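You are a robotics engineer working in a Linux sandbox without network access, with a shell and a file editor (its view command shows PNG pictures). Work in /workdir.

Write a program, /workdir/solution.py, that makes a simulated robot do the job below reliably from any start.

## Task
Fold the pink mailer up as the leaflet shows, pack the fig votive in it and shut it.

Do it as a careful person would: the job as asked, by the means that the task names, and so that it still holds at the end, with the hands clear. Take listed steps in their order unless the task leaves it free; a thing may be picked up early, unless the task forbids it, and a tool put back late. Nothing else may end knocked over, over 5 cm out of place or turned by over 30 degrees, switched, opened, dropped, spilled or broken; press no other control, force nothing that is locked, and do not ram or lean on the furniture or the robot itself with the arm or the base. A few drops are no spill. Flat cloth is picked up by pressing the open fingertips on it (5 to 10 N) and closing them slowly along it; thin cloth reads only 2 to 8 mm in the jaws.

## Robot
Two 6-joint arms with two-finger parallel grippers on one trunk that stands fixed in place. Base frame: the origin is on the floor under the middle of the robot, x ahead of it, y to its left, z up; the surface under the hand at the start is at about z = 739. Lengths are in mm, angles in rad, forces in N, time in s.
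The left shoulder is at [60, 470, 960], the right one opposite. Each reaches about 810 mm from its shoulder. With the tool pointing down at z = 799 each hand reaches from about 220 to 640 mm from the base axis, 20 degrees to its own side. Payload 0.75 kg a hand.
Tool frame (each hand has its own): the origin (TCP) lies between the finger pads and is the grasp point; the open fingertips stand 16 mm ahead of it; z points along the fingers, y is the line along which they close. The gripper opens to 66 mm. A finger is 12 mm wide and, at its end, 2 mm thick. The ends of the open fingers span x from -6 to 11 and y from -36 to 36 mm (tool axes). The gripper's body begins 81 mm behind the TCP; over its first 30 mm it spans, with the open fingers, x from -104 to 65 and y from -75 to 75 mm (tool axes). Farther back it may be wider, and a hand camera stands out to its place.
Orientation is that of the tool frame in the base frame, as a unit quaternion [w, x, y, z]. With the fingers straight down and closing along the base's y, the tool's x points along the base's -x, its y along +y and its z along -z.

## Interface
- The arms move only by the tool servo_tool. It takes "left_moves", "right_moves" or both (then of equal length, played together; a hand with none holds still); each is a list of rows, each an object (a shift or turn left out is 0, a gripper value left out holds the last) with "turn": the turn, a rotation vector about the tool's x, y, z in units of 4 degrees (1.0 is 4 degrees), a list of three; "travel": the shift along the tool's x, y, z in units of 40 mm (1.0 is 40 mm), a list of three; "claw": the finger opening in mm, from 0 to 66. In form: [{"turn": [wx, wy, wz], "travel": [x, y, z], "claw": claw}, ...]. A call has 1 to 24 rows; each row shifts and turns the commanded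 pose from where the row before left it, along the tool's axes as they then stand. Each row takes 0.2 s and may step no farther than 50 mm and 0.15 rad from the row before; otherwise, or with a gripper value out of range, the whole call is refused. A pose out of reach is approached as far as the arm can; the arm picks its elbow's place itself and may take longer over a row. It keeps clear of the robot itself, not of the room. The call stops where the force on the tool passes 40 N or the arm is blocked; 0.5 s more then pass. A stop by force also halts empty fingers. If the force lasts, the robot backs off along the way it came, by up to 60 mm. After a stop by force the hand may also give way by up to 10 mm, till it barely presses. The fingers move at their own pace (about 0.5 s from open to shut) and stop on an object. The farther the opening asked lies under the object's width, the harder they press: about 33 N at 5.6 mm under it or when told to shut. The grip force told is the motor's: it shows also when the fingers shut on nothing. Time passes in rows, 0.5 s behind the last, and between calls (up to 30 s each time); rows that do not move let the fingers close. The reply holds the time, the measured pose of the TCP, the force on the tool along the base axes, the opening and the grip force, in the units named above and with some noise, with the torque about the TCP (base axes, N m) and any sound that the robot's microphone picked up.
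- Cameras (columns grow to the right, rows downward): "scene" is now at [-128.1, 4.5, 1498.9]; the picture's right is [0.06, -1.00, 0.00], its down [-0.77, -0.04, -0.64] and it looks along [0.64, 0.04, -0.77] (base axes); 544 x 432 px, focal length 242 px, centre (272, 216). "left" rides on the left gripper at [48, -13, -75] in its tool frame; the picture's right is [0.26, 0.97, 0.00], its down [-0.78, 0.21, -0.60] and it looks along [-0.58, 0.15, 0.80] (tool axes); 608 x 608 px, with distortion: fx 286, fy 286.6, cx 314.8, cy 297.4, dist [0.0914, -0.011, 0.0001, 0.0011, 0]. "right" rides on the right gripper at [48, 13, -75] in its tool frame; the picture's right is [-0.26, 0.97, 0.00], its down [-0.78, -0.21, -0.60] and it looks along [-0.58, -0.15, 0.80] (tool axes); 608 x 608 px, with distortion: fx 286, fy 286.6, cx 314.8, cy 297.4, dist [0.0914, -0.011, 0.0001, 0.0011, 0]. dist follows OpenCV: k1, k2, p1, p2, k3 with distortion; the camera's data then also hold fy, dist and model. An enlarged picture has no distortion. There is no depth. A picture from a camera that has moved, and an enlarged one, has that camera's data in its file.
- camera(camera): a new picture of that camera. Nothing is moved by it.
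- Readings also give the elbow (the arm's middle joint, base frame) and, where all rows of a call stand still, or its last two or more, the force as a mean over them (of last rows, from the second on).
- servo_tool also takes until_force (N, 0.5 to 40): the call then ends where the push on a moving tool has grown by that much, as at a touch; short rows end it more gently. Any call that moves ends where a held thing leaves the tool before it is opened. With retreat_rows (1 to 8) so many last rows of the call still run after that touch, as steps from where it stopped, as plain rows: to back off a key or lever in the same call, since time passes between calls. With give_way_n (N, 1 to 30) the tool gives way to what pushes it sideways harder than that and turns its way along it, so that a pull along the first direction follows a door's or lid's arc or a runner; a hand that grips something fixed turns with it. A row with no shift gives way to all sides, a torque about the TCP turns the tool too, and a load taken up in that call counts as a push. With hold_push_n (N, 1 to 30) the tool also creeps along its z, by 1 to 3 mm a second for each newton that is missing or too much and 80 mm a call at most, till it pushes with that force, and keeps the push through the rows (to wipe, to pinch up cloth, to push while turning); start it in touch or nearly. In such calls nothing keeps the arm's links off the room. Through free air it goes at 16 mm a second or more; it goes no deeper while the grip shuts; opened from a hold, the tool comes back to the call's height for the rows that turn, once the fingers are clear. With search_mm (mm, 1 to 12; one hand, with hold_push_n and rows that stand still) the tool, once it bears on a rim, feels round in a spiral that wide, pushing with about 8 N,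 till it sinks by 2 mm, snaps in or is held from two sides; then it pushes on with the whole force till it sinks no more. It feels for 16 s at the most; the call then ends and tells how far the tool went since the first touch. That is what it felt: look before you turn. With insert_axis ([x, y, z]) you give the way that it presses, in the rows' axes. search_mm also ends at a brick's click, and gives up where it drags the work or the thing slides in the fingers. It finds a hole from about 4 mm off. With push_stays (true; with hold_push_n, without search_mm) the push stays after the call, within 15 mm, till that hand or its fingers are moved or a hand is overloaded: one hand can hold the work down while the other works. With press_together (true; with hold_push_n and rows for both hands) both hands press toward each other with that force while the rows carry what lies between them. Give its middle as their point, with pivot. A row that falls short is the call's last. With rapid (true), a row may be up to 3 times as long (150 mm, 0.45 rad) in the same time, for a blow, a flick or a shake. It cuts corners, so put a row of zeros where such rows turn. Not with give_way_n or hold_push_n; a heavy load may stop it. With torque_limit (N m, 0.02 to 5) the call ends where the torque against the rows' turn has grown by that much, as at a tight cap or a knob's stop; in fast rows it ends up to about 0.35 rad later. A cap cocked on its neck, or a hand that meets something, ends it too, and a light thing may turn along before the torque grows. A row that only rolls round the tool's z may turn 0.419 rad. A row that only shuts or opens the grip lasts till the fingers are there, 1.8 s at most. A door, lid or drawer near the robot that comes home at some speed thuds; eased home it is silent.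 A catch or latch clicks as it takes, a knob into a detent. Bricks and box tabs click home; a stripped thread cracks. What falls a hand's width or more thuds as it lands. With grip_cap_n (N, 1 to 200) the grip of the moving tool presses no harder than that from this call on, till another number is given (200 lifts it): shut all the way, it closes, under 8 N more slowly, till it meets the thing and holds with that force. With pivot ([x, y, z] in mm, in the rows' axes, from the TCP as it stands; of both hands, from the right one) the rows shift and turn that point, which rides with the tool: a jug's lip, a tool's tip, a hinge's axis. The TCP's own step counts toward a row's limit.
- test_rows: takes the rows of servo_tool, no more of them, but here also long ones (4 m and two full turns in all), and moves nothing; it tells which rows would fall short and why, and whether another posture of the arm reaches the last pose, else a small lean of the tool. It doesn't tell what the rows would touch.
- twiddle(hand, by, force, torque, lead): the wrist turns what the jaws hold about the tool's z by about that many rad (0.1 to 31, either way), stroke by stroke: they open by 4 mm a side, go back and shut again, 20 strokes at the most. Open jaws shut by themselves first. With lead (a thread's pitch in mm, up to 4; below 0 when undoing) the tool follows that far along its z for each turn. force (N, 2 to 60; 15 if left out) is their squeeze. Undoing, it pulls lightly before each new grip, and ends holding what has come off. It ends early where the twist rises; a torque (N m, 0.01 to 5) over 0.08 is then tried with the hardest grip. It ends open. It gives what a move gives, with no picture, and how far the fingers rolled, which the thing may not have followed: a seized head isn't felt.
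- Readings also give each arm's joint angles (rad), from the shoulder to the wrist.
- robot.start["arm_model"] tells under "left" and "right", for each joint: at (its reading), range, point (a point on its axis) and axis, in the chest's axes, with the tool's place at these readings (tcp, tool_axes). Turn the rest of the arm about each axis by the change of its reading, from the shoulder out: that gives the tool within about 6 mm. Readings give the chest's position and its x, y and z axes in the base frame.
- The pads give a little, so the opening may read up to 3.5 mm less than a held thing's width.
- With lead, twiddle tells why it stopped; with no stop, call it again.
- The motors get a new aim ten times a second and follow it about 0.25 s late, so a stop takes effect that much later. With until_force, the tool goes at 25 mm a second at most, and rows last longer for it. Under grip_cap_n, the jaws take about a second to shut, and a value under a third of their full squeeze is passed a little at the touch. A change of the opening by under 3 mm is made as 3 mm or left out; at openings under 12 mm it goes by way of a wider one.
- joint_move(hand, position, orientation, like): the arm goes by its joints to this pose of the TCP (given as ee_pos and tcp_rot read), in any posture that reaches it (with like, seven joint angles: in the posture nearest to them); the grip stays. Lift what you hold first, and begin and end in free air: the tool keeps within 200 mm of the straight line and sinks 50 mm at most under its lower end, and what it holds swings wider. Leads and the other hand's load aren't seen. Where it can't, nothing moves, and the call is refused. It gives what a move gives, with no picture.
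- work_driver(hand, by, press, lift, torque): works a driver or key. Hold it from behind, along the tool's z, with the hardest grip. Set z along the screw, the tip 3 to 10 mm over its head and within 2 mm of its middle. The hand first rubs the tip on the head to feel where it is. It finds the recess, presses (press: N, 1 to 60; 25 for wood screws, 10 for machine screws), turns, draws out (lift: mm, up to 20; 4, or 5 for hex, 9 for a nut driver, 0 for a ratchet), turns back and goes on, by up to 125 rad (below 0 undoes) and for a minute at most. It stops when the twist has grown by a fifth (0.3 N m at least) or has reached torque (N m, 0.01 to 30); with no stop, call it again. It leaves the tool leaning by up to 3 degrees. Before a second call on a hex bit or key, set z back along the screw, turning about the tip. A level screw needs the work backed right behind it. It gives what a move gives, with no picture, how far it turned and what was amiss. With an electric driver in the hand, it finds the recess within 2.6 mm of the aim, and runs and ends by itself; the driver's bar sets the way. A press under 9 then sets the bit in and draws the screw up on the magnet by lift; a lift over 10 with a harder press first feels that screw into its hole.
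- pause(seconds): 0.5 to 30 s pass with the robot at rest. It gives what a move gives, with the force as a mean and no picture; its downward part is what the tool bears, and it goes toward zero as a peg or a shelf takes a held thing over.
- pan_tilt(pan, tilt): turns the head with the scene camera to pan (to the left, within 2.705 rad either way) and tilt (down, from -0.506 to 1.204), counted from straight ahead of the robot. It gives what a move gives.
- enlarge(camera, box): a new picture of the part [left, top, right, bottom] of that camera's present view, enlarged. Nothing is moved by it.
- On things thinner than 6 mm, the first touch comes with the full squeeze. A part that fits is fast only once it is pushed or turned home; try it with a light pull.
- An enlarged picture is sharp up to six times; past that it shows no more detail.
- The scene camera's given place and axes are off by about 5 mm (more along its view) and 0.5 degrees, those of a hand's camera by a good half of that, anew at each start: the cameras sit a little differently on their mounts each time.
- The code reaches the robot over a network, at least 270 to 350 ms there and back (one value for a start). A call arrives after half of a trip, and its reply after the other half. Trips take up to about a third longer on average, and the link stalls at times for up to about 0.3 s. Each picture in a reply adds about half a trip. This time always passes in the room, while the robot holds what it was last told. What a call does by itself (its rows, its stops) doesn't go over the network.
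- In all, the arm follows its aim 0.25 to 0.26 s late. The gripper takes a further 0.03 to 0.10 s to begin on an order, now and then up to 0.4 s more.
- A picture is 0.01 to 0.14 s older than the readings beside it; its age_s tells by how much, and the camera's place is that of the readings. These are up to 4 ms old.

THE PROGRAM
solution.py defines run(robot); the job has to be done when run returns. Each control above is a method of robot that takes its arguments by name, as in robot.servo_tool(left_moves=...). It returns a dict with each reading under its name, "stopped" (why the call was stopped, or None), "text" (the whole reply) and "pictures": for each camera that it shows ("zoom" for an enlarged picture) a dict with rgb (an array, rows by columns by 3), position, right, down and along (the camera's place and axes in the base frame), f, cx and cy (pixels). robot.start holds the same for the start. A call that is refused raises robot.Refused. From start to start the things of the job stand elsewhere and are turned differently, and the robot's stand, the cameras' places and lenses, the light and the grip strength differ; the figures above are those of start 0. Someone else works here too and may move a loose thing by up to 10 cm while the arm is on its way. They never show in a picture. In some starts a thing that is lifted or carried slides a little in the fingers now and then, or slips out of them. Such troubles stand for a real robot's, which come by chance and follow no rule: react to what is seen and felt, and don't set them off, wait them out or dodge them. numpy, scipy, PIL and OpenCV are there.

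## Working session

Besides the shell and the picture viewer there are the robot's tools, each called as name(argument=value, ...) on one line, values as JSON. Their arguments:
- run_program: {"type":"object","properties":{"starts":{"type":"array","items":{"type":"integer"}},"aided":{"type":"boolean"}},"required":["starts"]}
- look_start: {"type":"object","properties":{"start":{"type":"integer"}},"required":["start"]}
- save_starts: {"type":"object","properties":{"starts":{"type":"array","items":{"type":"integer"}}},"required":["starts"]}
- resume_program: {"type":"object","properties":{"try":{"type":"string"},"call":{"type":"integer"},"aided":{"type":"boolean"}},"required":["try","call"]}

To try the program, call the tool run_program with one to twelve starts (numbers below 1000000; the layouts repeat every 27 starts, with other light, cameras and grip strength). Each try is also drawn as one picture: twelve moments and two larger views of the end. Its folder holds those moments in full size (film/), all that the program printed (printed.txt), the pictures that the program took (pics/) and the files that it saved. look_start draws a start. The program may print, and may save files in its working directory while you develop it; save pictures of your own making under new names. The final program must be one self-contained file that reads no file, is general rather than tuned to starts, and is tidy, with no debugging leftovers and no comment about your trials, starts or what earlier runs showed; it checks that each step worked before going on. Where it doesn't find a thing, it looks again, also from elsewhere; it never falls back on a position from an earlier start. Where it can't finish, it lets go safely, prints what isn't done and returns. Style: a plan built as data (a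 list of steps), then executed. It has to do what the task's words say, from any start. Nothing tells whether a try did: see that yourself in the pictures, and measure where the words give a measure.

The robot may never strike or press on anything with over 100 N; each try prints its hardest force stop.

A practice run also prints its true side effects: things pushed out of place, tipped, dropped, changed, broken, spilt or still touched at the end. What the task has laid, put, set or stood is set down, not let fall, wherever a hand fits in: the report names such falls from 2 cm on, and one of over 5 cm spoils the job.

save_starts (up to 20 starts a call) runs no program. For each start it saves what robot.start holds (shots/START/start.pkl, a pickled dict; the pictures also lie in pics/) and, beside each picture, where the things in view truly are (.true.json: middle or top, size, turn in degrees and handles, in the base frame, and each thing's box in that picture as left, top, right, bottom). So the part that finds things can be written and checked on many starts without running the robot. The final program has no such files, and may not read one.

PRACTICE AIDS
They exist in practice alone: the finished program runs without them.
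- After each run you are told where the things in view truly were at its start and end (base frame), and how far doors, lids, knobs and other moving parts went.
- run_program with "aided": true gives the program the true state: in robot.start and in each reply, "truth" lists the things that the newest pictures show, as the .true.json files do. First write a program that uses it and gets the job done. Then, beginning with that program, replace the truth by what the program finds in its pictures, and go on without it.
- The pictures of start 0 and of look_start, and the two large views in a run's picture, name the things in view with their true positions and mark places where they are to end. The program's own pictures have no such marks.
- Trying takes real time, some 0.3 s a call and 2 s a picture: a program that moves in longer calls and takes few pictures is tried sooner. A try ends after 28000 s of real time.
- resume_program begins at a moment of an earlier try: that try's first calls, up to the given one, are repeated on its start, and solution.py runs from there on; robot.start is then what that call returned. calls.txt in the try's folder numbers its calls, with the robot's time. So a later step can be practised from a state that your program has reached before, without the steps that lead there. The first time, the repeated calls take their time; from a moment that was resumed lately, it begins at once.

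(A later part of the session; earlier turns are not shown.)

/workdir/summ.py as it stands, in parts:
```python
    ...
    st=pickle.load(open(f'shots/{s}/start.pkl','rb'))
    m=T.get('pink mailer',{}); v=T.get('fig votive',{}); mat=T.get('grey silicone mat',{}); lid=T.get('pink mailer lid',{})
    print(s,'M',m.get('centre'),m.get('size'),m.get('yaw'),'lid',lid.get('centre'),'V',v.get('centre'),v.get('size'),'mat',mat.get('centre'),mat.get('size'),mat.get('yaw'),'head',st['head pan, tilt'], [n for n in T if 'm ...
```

View /workdir/runs/004_start0/film.png

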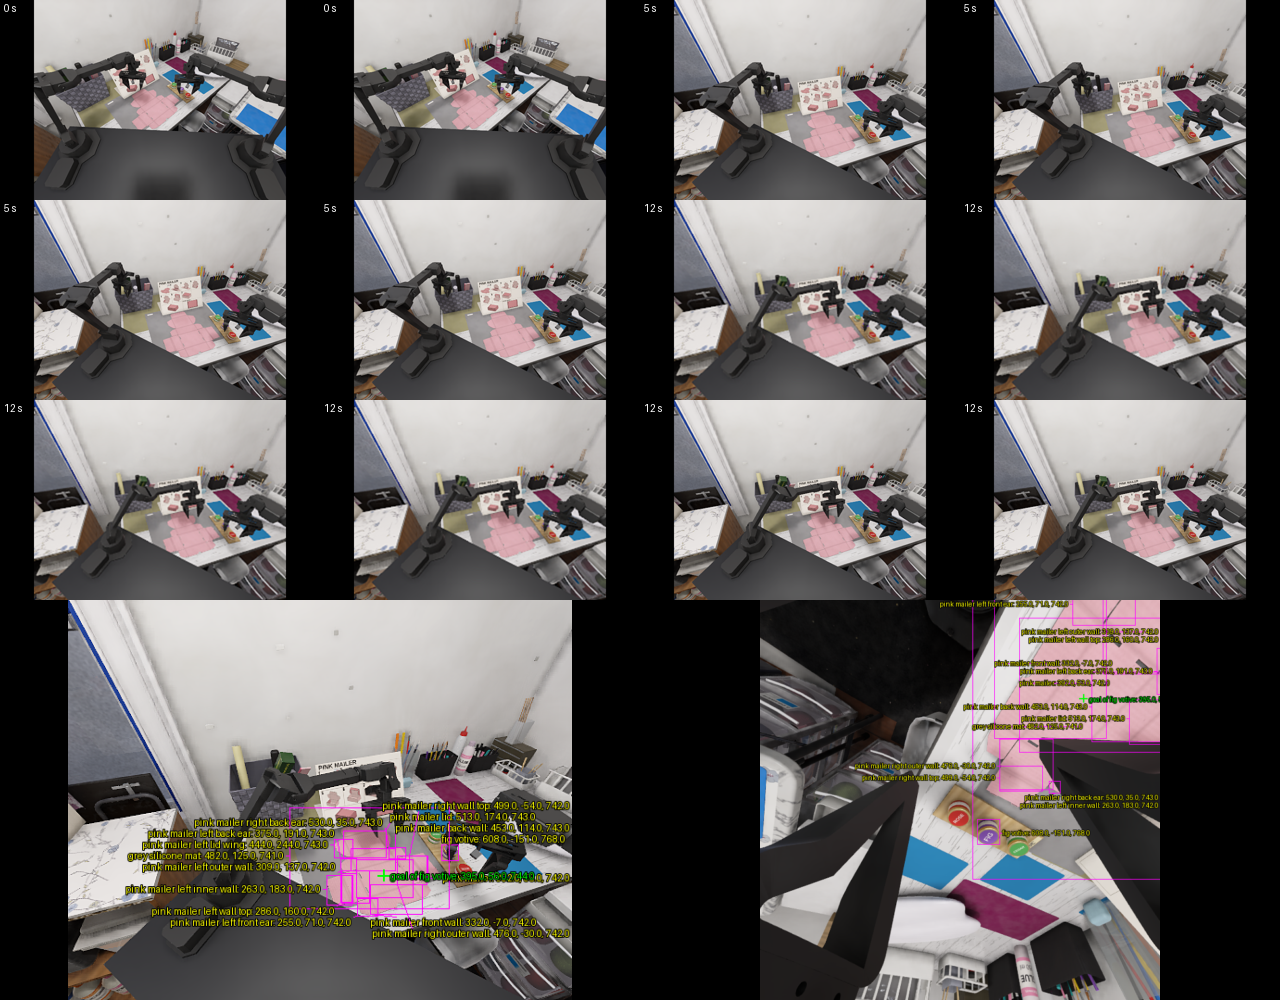

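```bash
cd /workdir; python3 - <<'E'
import cv2,numpy as np
a=cv2.imread('runs/004_start0/pics/004_zoom.png');b=cv2.imread('runs/004_start0/pics/005_zoom.png')
cv2.imwrite('pics/a.png',cv2.resize(np.hstack([a,b]),None,fx=1.6,fy=1.6,interpolation=cv2.INTER_CUBIC))
a=cv2.imread('runs/004_start0/pics/008_zoom.png')[::-1,::-1];b=cv2.imread('runs/004_start0/pics/011_left.png')[::-1,::-1]
print(a.shape)
cv2.imwrite('pics/b.png',cv2.resize(np.hstack([a,b]),None,fx=1.4,fy=1.4,interpolation=cv2.INTER_CUBIC))
E
```

```text
(608, 608, 3)
```

View /workdir/pics/a.png

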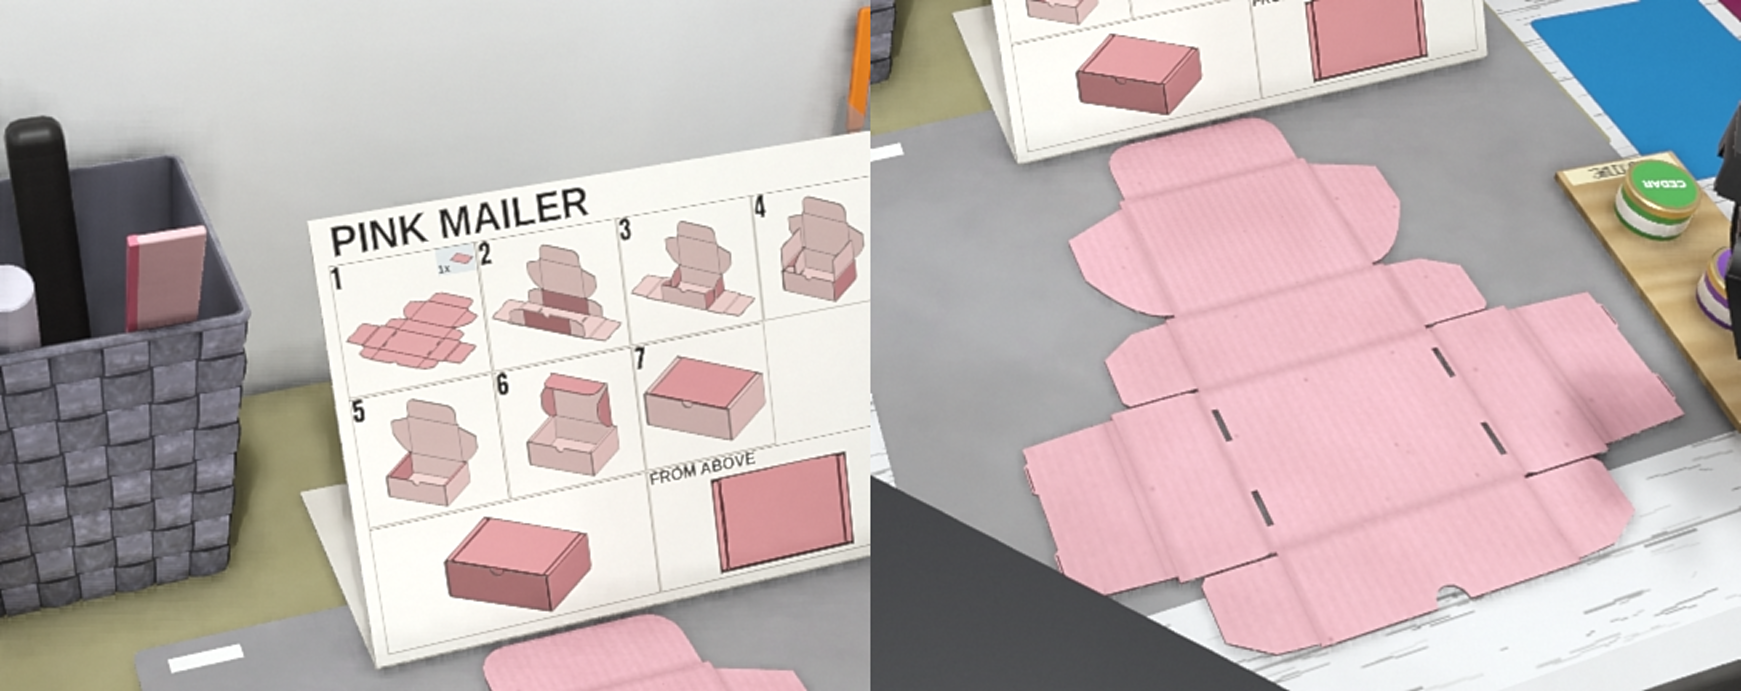

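View /workdir/pics/b.png

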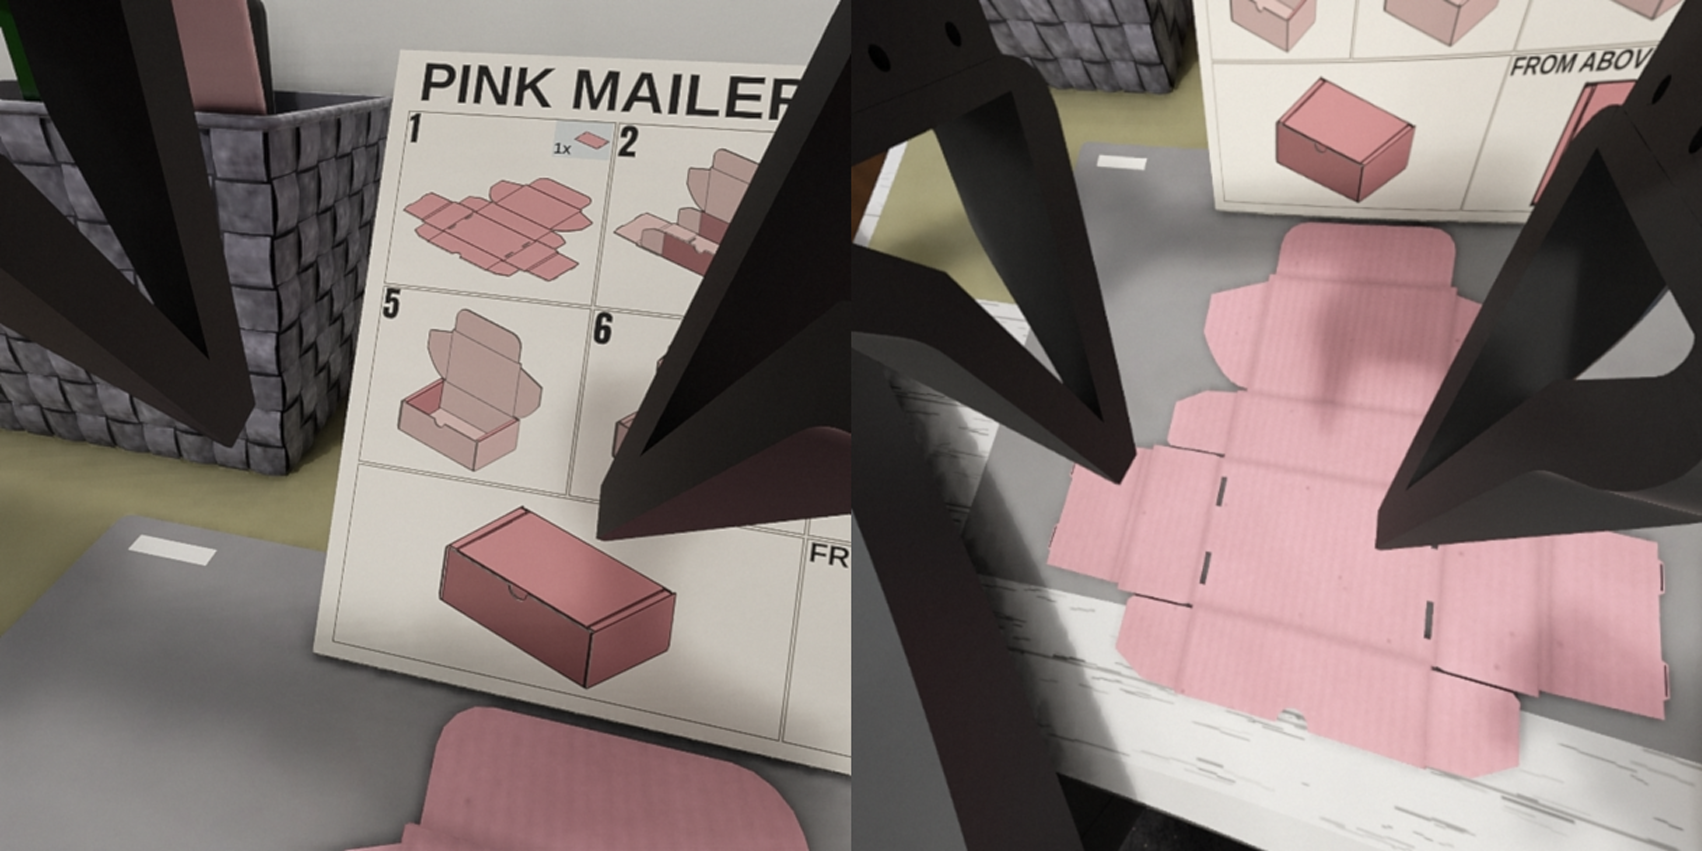

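```bash
cd /workdir; cat > geo.py <<'E'
import json,numpy as np,collections
D=collections.defaultdict(list)
U=np.array([1,-1,0])/2**.5;V=np.array([1,1,0])/2**.5
for s in range(27):
    T={}
    for c in ['scene','left','right']:
        d=json.load(open(f'shots/{s}/pics/000_{c}.true.json'))
        for t in d['things']: T[t['name']]=t
    c=np.array(T['pink mailer']['centre'])
    for n,t in T.items():
        for k in ['centre','pivot','top']:
            if k in t:
                d=np.array(t[k])-c; D[n,k].append([d@U,d@V,t[k][2]])
        if 'handles' in t:
            d=np.array(t['handles'][0])-c; D[n,'h'].append([d@U,d@V,t['handles'][0][2]])
        if 'now' in t: D[n,'now'].append([t['now']]*3)
        elif 'size' in t and s<27: D[n,'size'].append((t['size']+[0])[:3])
for k in sorted(D):
    a=np.array(D[k]); print(k,len(a),a.mean(0).round(1),a.std(0).round(1))
E
python3 geo.py | sed 's/pink mailer //'; python3 -c "import mujoco;print(mujoco.__version__)"
```

```text
('cedar votive', 'centre') 6 [291.  -54.8 767. ] [0.4 0.4 0. ]
('cedar votive', 'size') 6 [52. 52. 35.] [0. 0. 0.]
('fig votive', 'centre') 27 [290.8  21.2 767.9] [17.8 19.4  0.4]
('fig votive', 'size') 27 [52. 52. 35.] [0. 0. 0.]
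('grey silicone mat', 'centre') 25 [ 12.8 113.9 741. ] [0.6 0.3 0. ]
('grey silicone mat', 'size') 25 [473. 615.   1.] [0. 0. 0.]
('mailer leaflet', 'centre') 2 [ 70.  381.1 874. ] [0. 0. 0.]
('mailer leaflet', 'size') 2 [420. 193. 265.] [0. 0. 0.]
('olive craft mat', 'centre') 1 [-82.7 389.6 740. ] [0. 0. 0.]
('olive craft mat', 'size') 1 [440. 815.   1.] [0. 0. 0.]
('pink mailer', 'centre') 27 [  0.   0. 742.] [0. 0. 0.]
('pink mailer', 'size') 27 [176. 113.   3.] [0. 0. 0.]
('back wall', 'centre') 27 [ -0.   86.3 743. ] [0. 0. 0.]
('back wall', 'now') 27 [0.2 0.2 0.2] [0. 0. 0.]
('back wall', 'pivot') 27 [  0.   56.6 742.1] [0.  0.  0.3]
('front wall', 'centre') 25 [ 2.00e-01 -8.56e+01  7.42e+02] [0.6 0.2 0. ]
('front wall', 'now') 25 [0. 0. 0.] [0. 0. 0.]
('front wall', 'pivot') 25 [ -0.  -56.5 742. ] [0.1 0.1 0. ]
('inside', 'size') 27 [132.  86.   0.] [0. 0. 0.]
('inside', 'top') 27 [  0.    4.2 744. ] [0. 0. 0.]
('left back ear', 'centre') 27 [-109.8   85.2  743. ] [0.4 0.4 0. ]
('left back ear', 'h') 27 [-129.4   81.1  743. ] [0.3 0.4 0. ]
('left back ear', 'now') 27 [0. 0. 0.] [0. 0. 0.]
('left back ear', 'pivot') 27 [-84.6  86.9 743. ] [0.6 0.2 0. ]
('left front ear', 'centre') 23 [-109.7  -84.2  742. ] [0.2 0.2 0. ]
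('left front ear', 'h') 23 [-129.2  -80.6  742. ] [0.6 0.1 0. ]
('left front ear', 'now') 23 [0. 0. 0.] [0. 0. 0.]
('left front ear', 'pivot') 23 [-84.9 -86.4 742. ] [0.3 0.3 0. ]
('left inner wall', 'centre') 25 [-1.832e+02  5.000e-01  7.420e+02] [0.3 0.4 0. ]
('left inner wall', 'h') 25 [-2.044e+02  5.000e-01  7.420e+02] [0.3 0.4 0. ]
('left inner wall', 'now') 25 [0. 0. 0.] [0. 0. 0.]
('left inner wall', 'pivot') 25 [-154.1   -0.   742. ] [0. 0. 0.]
('left lid wing', 'centre') 23 [-98.5 171.6 743. ] [0.3 0.3 0. ]
('left lid wing', 'h') 23 [-118.9  183.5  743. ] [0.4 0.5 0. ]
('left lid wing', 'now') 23 [0. 0. 0.] [0. 0. 0.]
('left lid wing', 'pivot') 23 [-77.1 169.  743. ] [0. 0. 0.]
('left outer wall', 'centre') 26 [-1.179e+02  3.000e-01  7.420e+02] [0.5 0.4 0. ]
('left outer wall', 'now') 26 [0. 0. 0.] [0. 0. 0.]
('left outer wall', 'pivot') 26 [-8.82e+01  3.00e-01  7.42e+02] [0.5 0.4 0. ]
('left wall top', 'centre') 26 [-1.508e+02  4.000e-01  7.420e+02] [0.4 0.4 0. ]
('left wall top', 'now') 26 [0. 0. 0.] [0. 0. 0.]
('left wall top', 'pivot') 26 [-1.473e+02  2.000e-01  7.420e+02] [0.3 0.3 0. ]
('lid', 'centre') 20 [ -0.  170.9 743. ] [0.3 0.5 0. ]
('lid', 'now') 20 [0.1 0.1 0.1] [0. 0. 0.]
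('lid', 'pivot') 20 [ -0.  115.7 743. ] [0.3 0.5 0. ]
('right back ear', 'centre') 17 [110.   84.9 743. ] [0.5 0.3 0. ]
('right back ear', 'h') 17 [129.4  81.  743. ] [0.3 0.5 0. ]
('right back ear', 'now') 17 [0. 0. 0.] [0. 0. 0.]
('right back ear', 'pivot') 17 [ 85.1  86.8 743. ] [0.6 0.3 0. ]
('right front ear', 'centre') 22 [110.  -84.5 742. ] [0.4 0.4 0. ]
('right front ear', 'h') 22 [129.6 -80.5 742. ] [0.6 0.3 0. ]
('right front ear', 'now') 22 [0. 0. 0.] [0. 0. 0.]
('right front ear', 'pivot') 22 [ 84.9 -86.5 742. ] [0.3 0.4 0. ]
('right inner wall', 'centre') 8 [1.831e+02 5.000e-01 7.420e+02] [0.4 0.3 0. ]
('right inner wall', 'h') 8 [2.045e+02 4.000e-01 7.420e+02] [0.5 0.4 0. ]
('right inner wall', 'now') 8 [0. 0. 0.] [0. 0. 0.]
('right inner wall', 'pivot') 8 [154.1   0.  742. ] [0. 0. 0.]
('right lid wing', 'centre') 5 [ 98.7 171.4 743. ] [0.3 0.3 0. ]
('right lid wing', 'h') 5 [118.9 183.1 743. ] [0.3 0.6 0. ]
('right lid wing', 'now') 5 [0. 0. 0.] [0. 0. 0.]
('right lid wing', 'pivot') 5 [ 77.1 169.  743. ] [0. 0. 0.]
('right outer wall', 'centre') 23 [1.181e+02 5.000e-01 7.420e+02] [0.3 0.4 0. ]
('right outer wall', 'now') 23 [0. 0. 0.] [0. 0. 0.]
('right outer wall', 'pivot') 23 [8.84e+01 5.00e-01 7.42e+02] [0.3 0.4 0. ]
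('right wall top', 'centre') 9 [1.51e+02 2.00e-01 7.42e+02] [0.5 0.3 0. ]
('right wall top', 'now') 9 [0. 0. 0.] [0. 0. 0.]
('right wall top', 'pivot') 9 [1.475e+02 5.000e-01 7.420e+02] [0.3 0.3 0. ]
('tuck flap', 'centre') 8 [-2.000e-01  2.512e+02  7.440e+02] [0.3 0.6 0. ]
('tuck flap', 'h') 8 [-3.000e-01  2.693e+02  7.440e+02] [0.5 0.4 0. ]
('tuck flap', 'now') 8 [0. 0. 0.] [0. 0. 0.]
('tuck flap', 'pivot') 8 [-2.000e-01  2.254e+02  7.440e+02] [0.6 0.3 0. ]
('rose votive', 'centre') 1 [ 289.2 -129.4  767. ] [0. 0. 0.]
('rose votive', 'size') 1 [52. 52. 35.] [0. 0. 0.]
('stencil wallet', 'centre') 1 [-245.4  434.9  907. ] [0. 0. 0.]
('stencil wallet', 'size') 1 [  6.  44. 370.] [0. 0. 0.]
('votive board', 'centre') 1 [284.3  25.5 746. ] [0. 0. 0.]
('votive board', 'size') 1 [100. 270.   9.] [0. 0. 0.]
3.10.0
```

```bash
mkdir -p /workdir/dev && cd /workdir/dev && cat > base.py <<'E'
import numpy as np, cv2, json, pickle
from scipy.spatial.transform import Rotation as Rot
def q2R(q): return Rot.from_quat([q[1],q[2],q[3],q[0]]).as_matrix()
def R2q(R):
    x,y,z,w=Rot.from_matrix(R).as_quat(); return [float(w),float(x),float(y),float(z)]
def rot(axis,deg):
    a=np.array(axis,float); return Rot.from_rotvec(a/np.linalg.norm(a)*np.radians(deg)).as_matrix()
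def pose(p,R):
    T=np.eye(4);T[:3,:3]=R;T[:3,3]=p;return T
def frame(z,y):
    z=np.array(z,float);z/=np.linalg.norm(z);y=np.array(y,float);y=y-z*(y@z);y/=np.linalg.norm(y)
    return np.column_stack([np.cross(y,z),y,z])
def rows_to(T0,T1,claw=None,step=30,astep=0.1,n=None):
    p0,R0,p1,R1=T0[:3,3],T0[:3,:3],T1[:3,3],T1[:3,:3]
    rv=Rot.from_matrix(R0.T@R1).as_rotvec()
    if n is None: n=int(max(1,np.ceil(np.linalg.norm(p1-p0)/step),np.ceil(np.linalg.norm(rv)/astep)))
    rows=[];R=R0
    for i in range(n):
        r={'travel':(R.T@(p1-p0)/n/40).tolist(),'turn':(rv/n/np.radians(4)).tolist()}
        if claw is not None: r['claw']=float(claw)
        rows.append(r); R=R@Rot.from_rotvec(rv/n).as_matrix()
    return rows
class Rec:
    def __init__(s,robot):
        s.r=robot;s.log=[];s.last=dict(robot.start);s.Refused=robot.Refused;s.start=robot.start
        s.log.append(('start',{},s.slim(robot.start)))
    def slim(s,r):
        d=dict(r);d.pop('text',None)
        d['pictures']={k:{**{a:b for a,b in p.items() if a!='rgb'},'png':cv2.imencode('.jpg',p['rgb'][:,:,::-1],[1,96])[1]} for k,p in r.get('pictures',{}).items()}
        return d
    def __getattr__(s,n):
        def f(**k):
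            r=getattr(s.r,n)(**k); s.log.append((n,k,s.slim(r))); s.last.update(r); return r
        return f
    def T(s,h): return pose(s.last[h+'_ee_pos'],q2R(s.last[h+'_tcp_rot']))
    def save(s): pickle.dump(s.log,open('log.pkl','wb'))
def truth_box(st):
    for t in st['truth']:
        if t['name']=='pink mailer': return pose([t['centre'][0],t['centre'][1],741.],rot([0,0,1],t['yaw']))
E
cat > kin.py <<'E'
import numpy as np,pickle
from scipy.spatial.transform import Rotation as Rot
from scipy.optimize import least_squares
from base import *
st=pickle.load(open('/workdir/shots/0/start.pkl','rb'))
AM=st['arm_model']
def fk(h,q,all=False):
    m=AM[h];T=np.eye(4);out=[]
    for i in range(7):
        a=np.array(m['axis'][i]);p=np.array(m['point'][i])
        out.append((T@np.r_[p,1])[:3]+[0,0,960])
        if not a.any(): continue
        R=Rot.from_rotvec(a/np.linalg.norm(a)*(q[i]-m['at'][i])).as_matrix()
        T=T@pose(p-R@p,R)
    E=T@pose(m['tcp'],Rot.from_matrix(np.array(m['tool_axes']).T).as_matrix());E[2,3]+=960
    return (E,out) if all else E
def ik(h,T,q0=None):
    m=AM[h];idx=[0,1,3,4,5,6];lo=np.array(m['range'])[idx,0];hi=np.array(m['range'])[idx,1]
    q0=np.array(m['at'] if q0 is None else q0)
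    def f(x):
        q=np.zeros(7);q[idx]=x;E=fk(h,q)
        return np.r_[E[:3,3]-T[:3,3],200*Rot.from_matrix(E[:3,:3].T@T[:3,:3]).as_rotvec()]
    r=least_squares(f,np.clip(q0[idx],lo+1e-3,hi-1e-3),bounds=(lo,hi));q=np.zeros(7);q[idx]=r.x
    return q,np.linalg.norm(r.fun)
if __name__=='__main__':
    for h in ['left','right']:
        E,o=fk(h,np.zeros(7),True);print(E.round(2));print(np.round(o,1))
    print(fk('left',[0.688, 0.422, 0.0, 1.395, -0.436, 1.326, 1.576]).round(2), q2R([0.19, -0.372, 0.904, 0.091]).round(2))
E
python3 kin.py
cat > e1.py <<'E'
def run(robot):
    r=Rec(robot)
    try: go(r)
    finally: r.save()
def go(r):
    B=truth_box(r.start)
    # does the command persist?
    for i in range(3):
        r.servo_tool(left_moves=[{'travel':[0,0,0.5]}]*2); print(r.last['left_ee_pos'],r.last['left_tcp_rot'])
        r.servo_tool(left_moves=[{'travel':[0,0,0]}]*2); print(r.last['left_ee_pos'],r.last['left_tcp_rot'])
        r.servo_tool(left_moves=[{'travel':[0,0,-0.5]}]*2); print(r.last['left_ee_pos'],r.last['left_tcp_rot'])
    print(r.log[-1][2]['pictures'].keys())
    cam=pose([48,-13,-75],np.column_stack([[0.26,0.97,0],[-0.78,0.21,-0.6],[-0.58,0.15,0.8]]))
    cam[:3,:3]=Rot.from_matrix(cam[:3,:3]).as_matrix()
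    def see(p):
        C=B@pose(p,frame([0,0,-1],[1,0,0]))
        T=C@np.linalg.inv(cam)
        r.joint_move(hand='left',position=T[:3,3].tolist(),orientation=R2q(T[:3,:3]))
        r.camera(camera='left')
        r.enlarge(camera='left',box=[170,0,460,290])
    r.joint_move(hand='right',position=[350,-250,1000],orientation=[0,0,1,0])
    for p in [[0,0,330],[-20,0,240],[60,0,200],[-60,0,200],[-90,60,200],[0,160,220],[0,-60,200]]:
        try: see(p)
        except r.Refused as e: print(p,e)
    # look at the left gripper from the right camera
    T=pose([400,30,930],frame([0,0,-1],[0,1,0]))
    for yaw,claw in [(0,66),(45,66),(90,66),(90,0),(135,0)]:
        R=rot([0,0,1],yaw)@T[:3,:3]
        try:
            r.joint_move(hand='left',position=[400,30,930],orientation=R2q(R))
            r.servo_tool(left_moves=[{'claw':claw}])
            if yaw==0:
                camr=pose([48,13,-75],Rot.from_matrix(np.column_stack([[-0.26,0.97,0],[-0.78,-0.21,-0.6],[-0.58,-0.15,0.8]])).as_matrix())
                C=pose([400,-220,985],frame([0,1,0],[0,0,1]))@np.linalg.inv(camr)
                r.joint_move(hand='right',position=C[:3,3].tolist(),orientation=R2q(C[:3,:3]))
            r.camera(camera='right')
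            r.enlarge(camera='right',box=[165,150,465,450])
        except r.Refused as e: print(yaw,e)
E
cat base.py e1.py > ../solution.py
```

```text
[[ 1.00000e+00  0.00000e+00 -0.00000e+00  1.19450e+02]
 [-0.00000e+00  1.00000e+00 -0.00000e+00  4.69990e+02]
 [ 0.00000e+00  0.00000e+00  1.00000e+00  1.75976e+03]
 [ 0.00000e+00  0.00000e+00  0.00000e+00  1.00000e+00]]
[[  60.   470.   911.9]
 [  60.   470.   960. ]
 [  60.   470.   960. ]
 [ 119.5  470.  1260. ]
 [ 119.5  470.  1460. ]
 [ 119.6  470.  1560. ]
 [ 119.6  469.9 1664.8]]
[[ 1.00000e+00 -0.00000e+00 -0.00000e+00  1.19410e+02]
 [ 0.00000e+00  1.00000e+00  0.00000e+00 -4.70030e+02]
 [ 0.00000e+00 -0.00000e+00  1.00000e+00  1.75968e+03]
 [ 0.00000e+00  0.00000e+00  0.00000e+00  1.00000e+00]]
[[  60.  -470.   912. ]
 [  60.  -470.   960. ]
 [  60.  -470.   960. ]
 [ 119.5 -470.  1260. ]
 [ 119.5 -470.  1459.9]
 [ 119.5 -470.  1560. ]
 [ 119.5 -470.  1664.7]]
[[-6.5000e-01 -7.1000e-01  2.8000e-01  4.7684e+02]
 [-6.4000e-01  7.1000e-01  3.0000e-01  2.3343e+02]
 [-4.1000e-01  2.0000e-02 -9.1000e-01  9.5412e+02]
 [ 0.0000e+00  0.0000e+00  0.0000e+00  1.0000e+00]] [[-0.65 -0.71  0.28]
 [-0.64  0.71  0.31]
 [-0.41  0.02 -0.91]]
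```

run_program(starts=[0], aided=true)

```text
start 0: the program ran to its end; ended at 43 s after 42 calls; force stops 0; side effects: none; picture: runs/005_start0/film.png
truly, at the start (base frame, mm): pink mailer middle [392.0, 53.0, 742.0], turned -45.0 degrees; fig votive middle [608.0, -151.0, 768.0], turned 139.0 degrees; pink mailer inside top [395.0, 56.0, 744.0], turned -45.0 degrees; pink mailer left back ear middle [375.0, 191.0, 743.0], turned to -0.0 degrees (shut 90.0, open 0.0); pink mailer left lid wing middle [444.0, 244.0, 743.0], turned to 0.0 degrees (shut 90.0, open 0.0); pink mailer left outer wall middle [309.0, 137.0, 742.0], turned to -0.0 degrees (shut 90.0, open 0.0); pink mailer left wall top middle [286.0, 160.0, 742.0], turned to -0.0 degrees (shut 90.0, open 0.0); pink mailer back wall middle [453.0, 114.0, 743.0], turned to 0.2 degrees (shut 90.0, open 0.0); pink mailer left inner wall middle [263.0, 183.0, 742.0], turned to -0.0 degrees (shut 90.0, open 0.0); grey silicone mat middle [482.0, 125.0, 741.0], turned -135.0 degrees; pink mailer lid middle [513.0, 174.0, 743.0], turned to 0.1 degrees (shut 90.0, open 0.0); pink mailer right front ear middle [410.0, -84.0, 742.0], turned to 0.0 degrees (shut 90.0, open 0.0); pink mailer front wall middle [332.0, -7.0, 742.0], turned to 0.0 degrees (shut 90.0, open 0.0); pink mailer left front ear middle [255.0, 71.0, 742.0], turned to 0.0 degrees (shut 90.0, open 0.0); pink mailer tuck flap middle [570.0, 231.0, 744.0], turned to -0.0 degrees (shut 90.0, open 0.0); pink mailer right outer wall middle [476.0, -30.0, 742.0], turned to -0.0 degrees (shut 90.0, open 0.0)
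truly, at the end (base frame, mm): pink mailer middle [392.0, 53.0, 742.0], turned -45.0 degrees; fig votive middle [608.0, -151.0, 768.0], turned 139.0 degrees; pink mailer inside top [395.0, 56.0, 744.0], turned -45.0 degrees; pink mailer front wall middle [332.0, -7.0, 742.0], turned to 0.0 degrees (shut 90.0, open 0.0); pink mailer back wall middle [453.0, 114.0, 743.0], turned to 0.2 degrees (shut 90.0, open 0.0); pink mailer right outer wall middle [476.0, -30.0, 742.0], turned to -0.0 degrees (shut 90.0, open 0.0); grey silicone mat middle [482.0, 125.0, 741.0], turned -135.0 degrees; pink mailer right front ear middle [410.0, -84.0, 742.0], turned to 0.0 degrees (shut 90.0, open 0.0); pink mailer right back ear middle [530.0, 35.0, 743.0], turned to -0.0 degrees (shut 90.0, open 0.0); pink mailer left outer wall middle [309.0, 137.0, 742.0], turned to -0.0 degrees (shut 90.0, open 0.0); pink mailer right wall top middle [499.0, -54.0, 742.0], turned to -0.0 degrees (shut 90.0, open 0.0); pink mailer left front ear middle [255.0, 71.0, 742.0], turned to 0.0 degrees (shut 90.0, open 0.0); pink mailer left back ear middle [375.0, 191.0, 743.0], turned to -0.0 degrees (shut 90.0, open 0.0); pink mailer left wall top middle [286.0, 160.0, 742.0], turned to -0.0 degrees (shut 90.0, open 0.0); pink mailer right inner wall middle [522.0, -76.0, 742.0], turned to -0.0 degrees (shut 90.0, open 0.0); pink mailer lid middle [513.0, 174.0, 743.0], turned to 0.1 degrees (shut 90.0, open 0.0)
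truly, parts that move: pink mailer left back ear turns from 90 (shut) to 0 (open) degrees: -0 at the start, -0 to -0 on the way, -0 at the end; pink mailer left lid wing turns from 90 (shut) to 0 (open) degrees: 0 at the start, 0 to 0 on the way, 0 at the end; pink mailer left outer wall turns from 90 (shut) to 0 (open) degrees: -0 at the start, -0 to -0 on the way, -0 at the end; pink mailer left wall top turns from 90 (shut) to 0 (open) degrees: -0 at the start, -0 to -0 on the way, -0 at the end; pink mailer back wall turns from 90 (shut) to 0 (open) degrees: 0.2 at the start, 0.2 to 0.2 on the way, 0.2 at the end; pink mailer left inner wall turns from 90 (shut) to 0 (open) degrees: -0 at the start, -0 to -0 on the way, -0 at the end; pink mailer lid turns from 90 (shut) to 0 (open) degrees: 0.1 at the start, 0.1 to 0.1 on the way, 0.1 at the end; pink mailer right front ear turns from 90 (shut) to 0 (open) degrees: 0 at the start, 0 to 0 on the way, 0 at the end
[377.1, 181.4, 975.6] [0.003, 0.0, 1.0, -0.003]
[376.1, 182.0, 973.8] [0.002, 0.0, 1.0, -0.002]
[375.4, 182.2, 1000.2] [-0.008, 0.001, 1.0, 0.007]
[375.6, 182.0, 973.4] [0.001, 0.001, 1.0, -0.001]
[375.3, 182.0, 972.7] [0.001, 0.001, 1.0, -0.001]
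[375.3, 182.2, 1000.1] [-0.008, 0.001, 1.0, 0.007]
[375.6, 181.9, 973.9] [0.001, 0.001, 1.0, -0.001]
[375.6, 181.9, 973.2] [0.001, 0.001, 1.0, -0.001]
[374.6, 182.9, 998.5] [-0.01, 0.001, 1.0, 0.009]
dict_keys([])
[0, 0, 330] it found no way there; nothing moved
[-20, 0, 240] it found no way there; nothing moved
[60, 0, 200] it found no way there; nothing moved
[0, 160, 220] it found no way there; nothing moved
[0, -60, 200] it found no way there; nothing moved
```

```bash
cd /workdir; ls runs/005_start0 runs/005_start0/pics | grep -v json | tr '\n' ' '; python3 - <<'E'
import cv2,numpy as np,glob
f=sorted(glob.glob('runs/005_start0/pics/*zoom.png'))
ims=[cv2.imread(x) for x in f[2:]]
ims.append(cv2.imread(sorted(glob.glob('runs/005_start0/pics/*left.png'))[1]))
cv2.imwrite('pics/a.png',np.vstack([np.hstack(ims[:3]),np.hstack(ims[3:6])]))
E
```

```text
runs/005_start0: calls.txt film film.png log.pkl pics printed.txt solution.py  runs/005_start0/pics: 000_left.png 000_right.png 000_scene.png 017_left.png 018_zoom.png 021_left.png 022_zoom.png 029_right.png 030_zoom.png 033_right.png 034_zoom.png 038_right.png 039_zoom.png 042_right.png 043_zoom.png 048_right.png 049_zoom.png 
```

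View /workdir/pics/a.png

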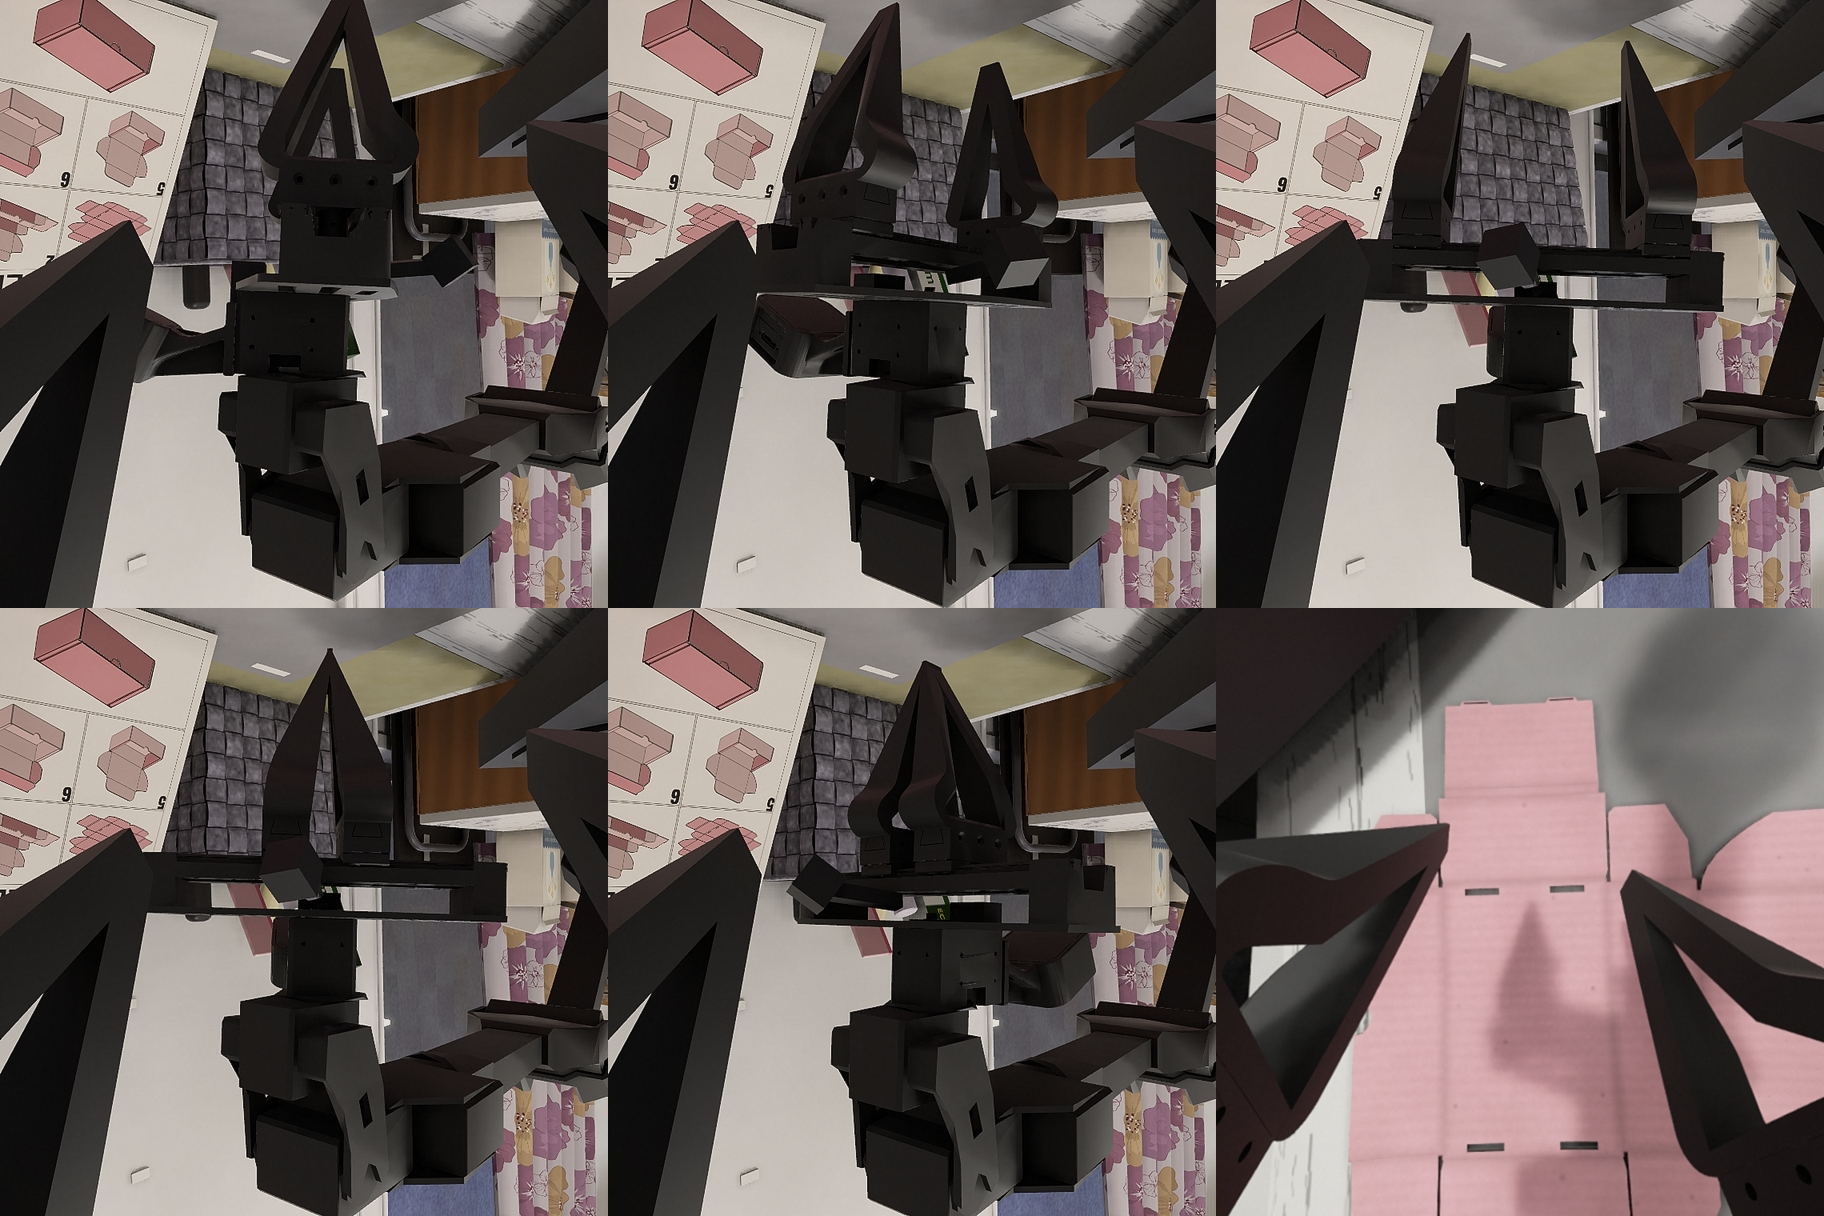

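```bash
cd /workdir/dev; cat > vis.py <<'E'
import numpy as np,cv2,json,pickle
from base import *
def load(path):
    c=json.load(open(path+'.json'));c['rgb']=cv2.imread(path+'.png')[:,:,::-1].copy();return c
def campose(c): return pose(c['position'],Rot.from_matrix(np.column_stack([c['right'],c['down'],c['along']])).as_matrix())
def proj(c,C,P):
    X=(np.asarray(P,float)-C[:3,3])@C[:3,:3]
    x,y=X[...,0]/X[...,2],X[...,1]/X[...,2]
    if c.get('dist') is not None:
        k1,k2,p1,p2,k3=c['dist'];r2=x*x+y*y;g=1+k1*r2+k2*r2**2+k3*r2**3
        x,y=x*g+2*p1*x*y+p2*(r2+2*x*x),y*g+p1*(r2+2*y*y)+2*p2*x*y
    return np.stack([c['cx']+c['f']*x,c['cy']+c.get('fy',c['f'])*y],-1)
def rect(c,C,z=3,u=(-230,230),v=(-130,290),s=3):
    uu,vv=np.meshgrid(np.arange(u[0],u[1],1/s),np.arange(v[1],v[0],-1/s))
    m=proj(c,C,np.stack([uu,vv,uu*0+z],-1)).astype(np.float32)
    return cv2.remap(c['rgb'],m[...,0],m[...,1],cv2.INTER_CUBIC)
def loadlog(d):
    L=pickle.load(open(d+'/log.pkl','rb'))
    for n,k,r in L:
        for p in r['pictures'].values(): p['rgb']=cv2.imdecode(p['png'],1)[:,:,::-1].copy()
    return L
E
python3 - <<'E'
from vis import *
B=pose([392,53,741],rot([0,0,1],-45))
c=load('../runs/004_start0/pics/005_zoom')
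im=rect(c,np.linalg.inv(B)@campose(c))
for u in range(-200,201,50): cv2.line(im,((u+230)*3,0),((u+230)*3,2000),(0,0,255),1)
for v in range(-100,291,50): cv2.line(im,(0,(290-v)*3),(2000,(290-v)*3),(0,0,255),1)
cv2.imwrite('../pics/a.png',im[:,:,::-1])
E
```

```text
(no output)
```

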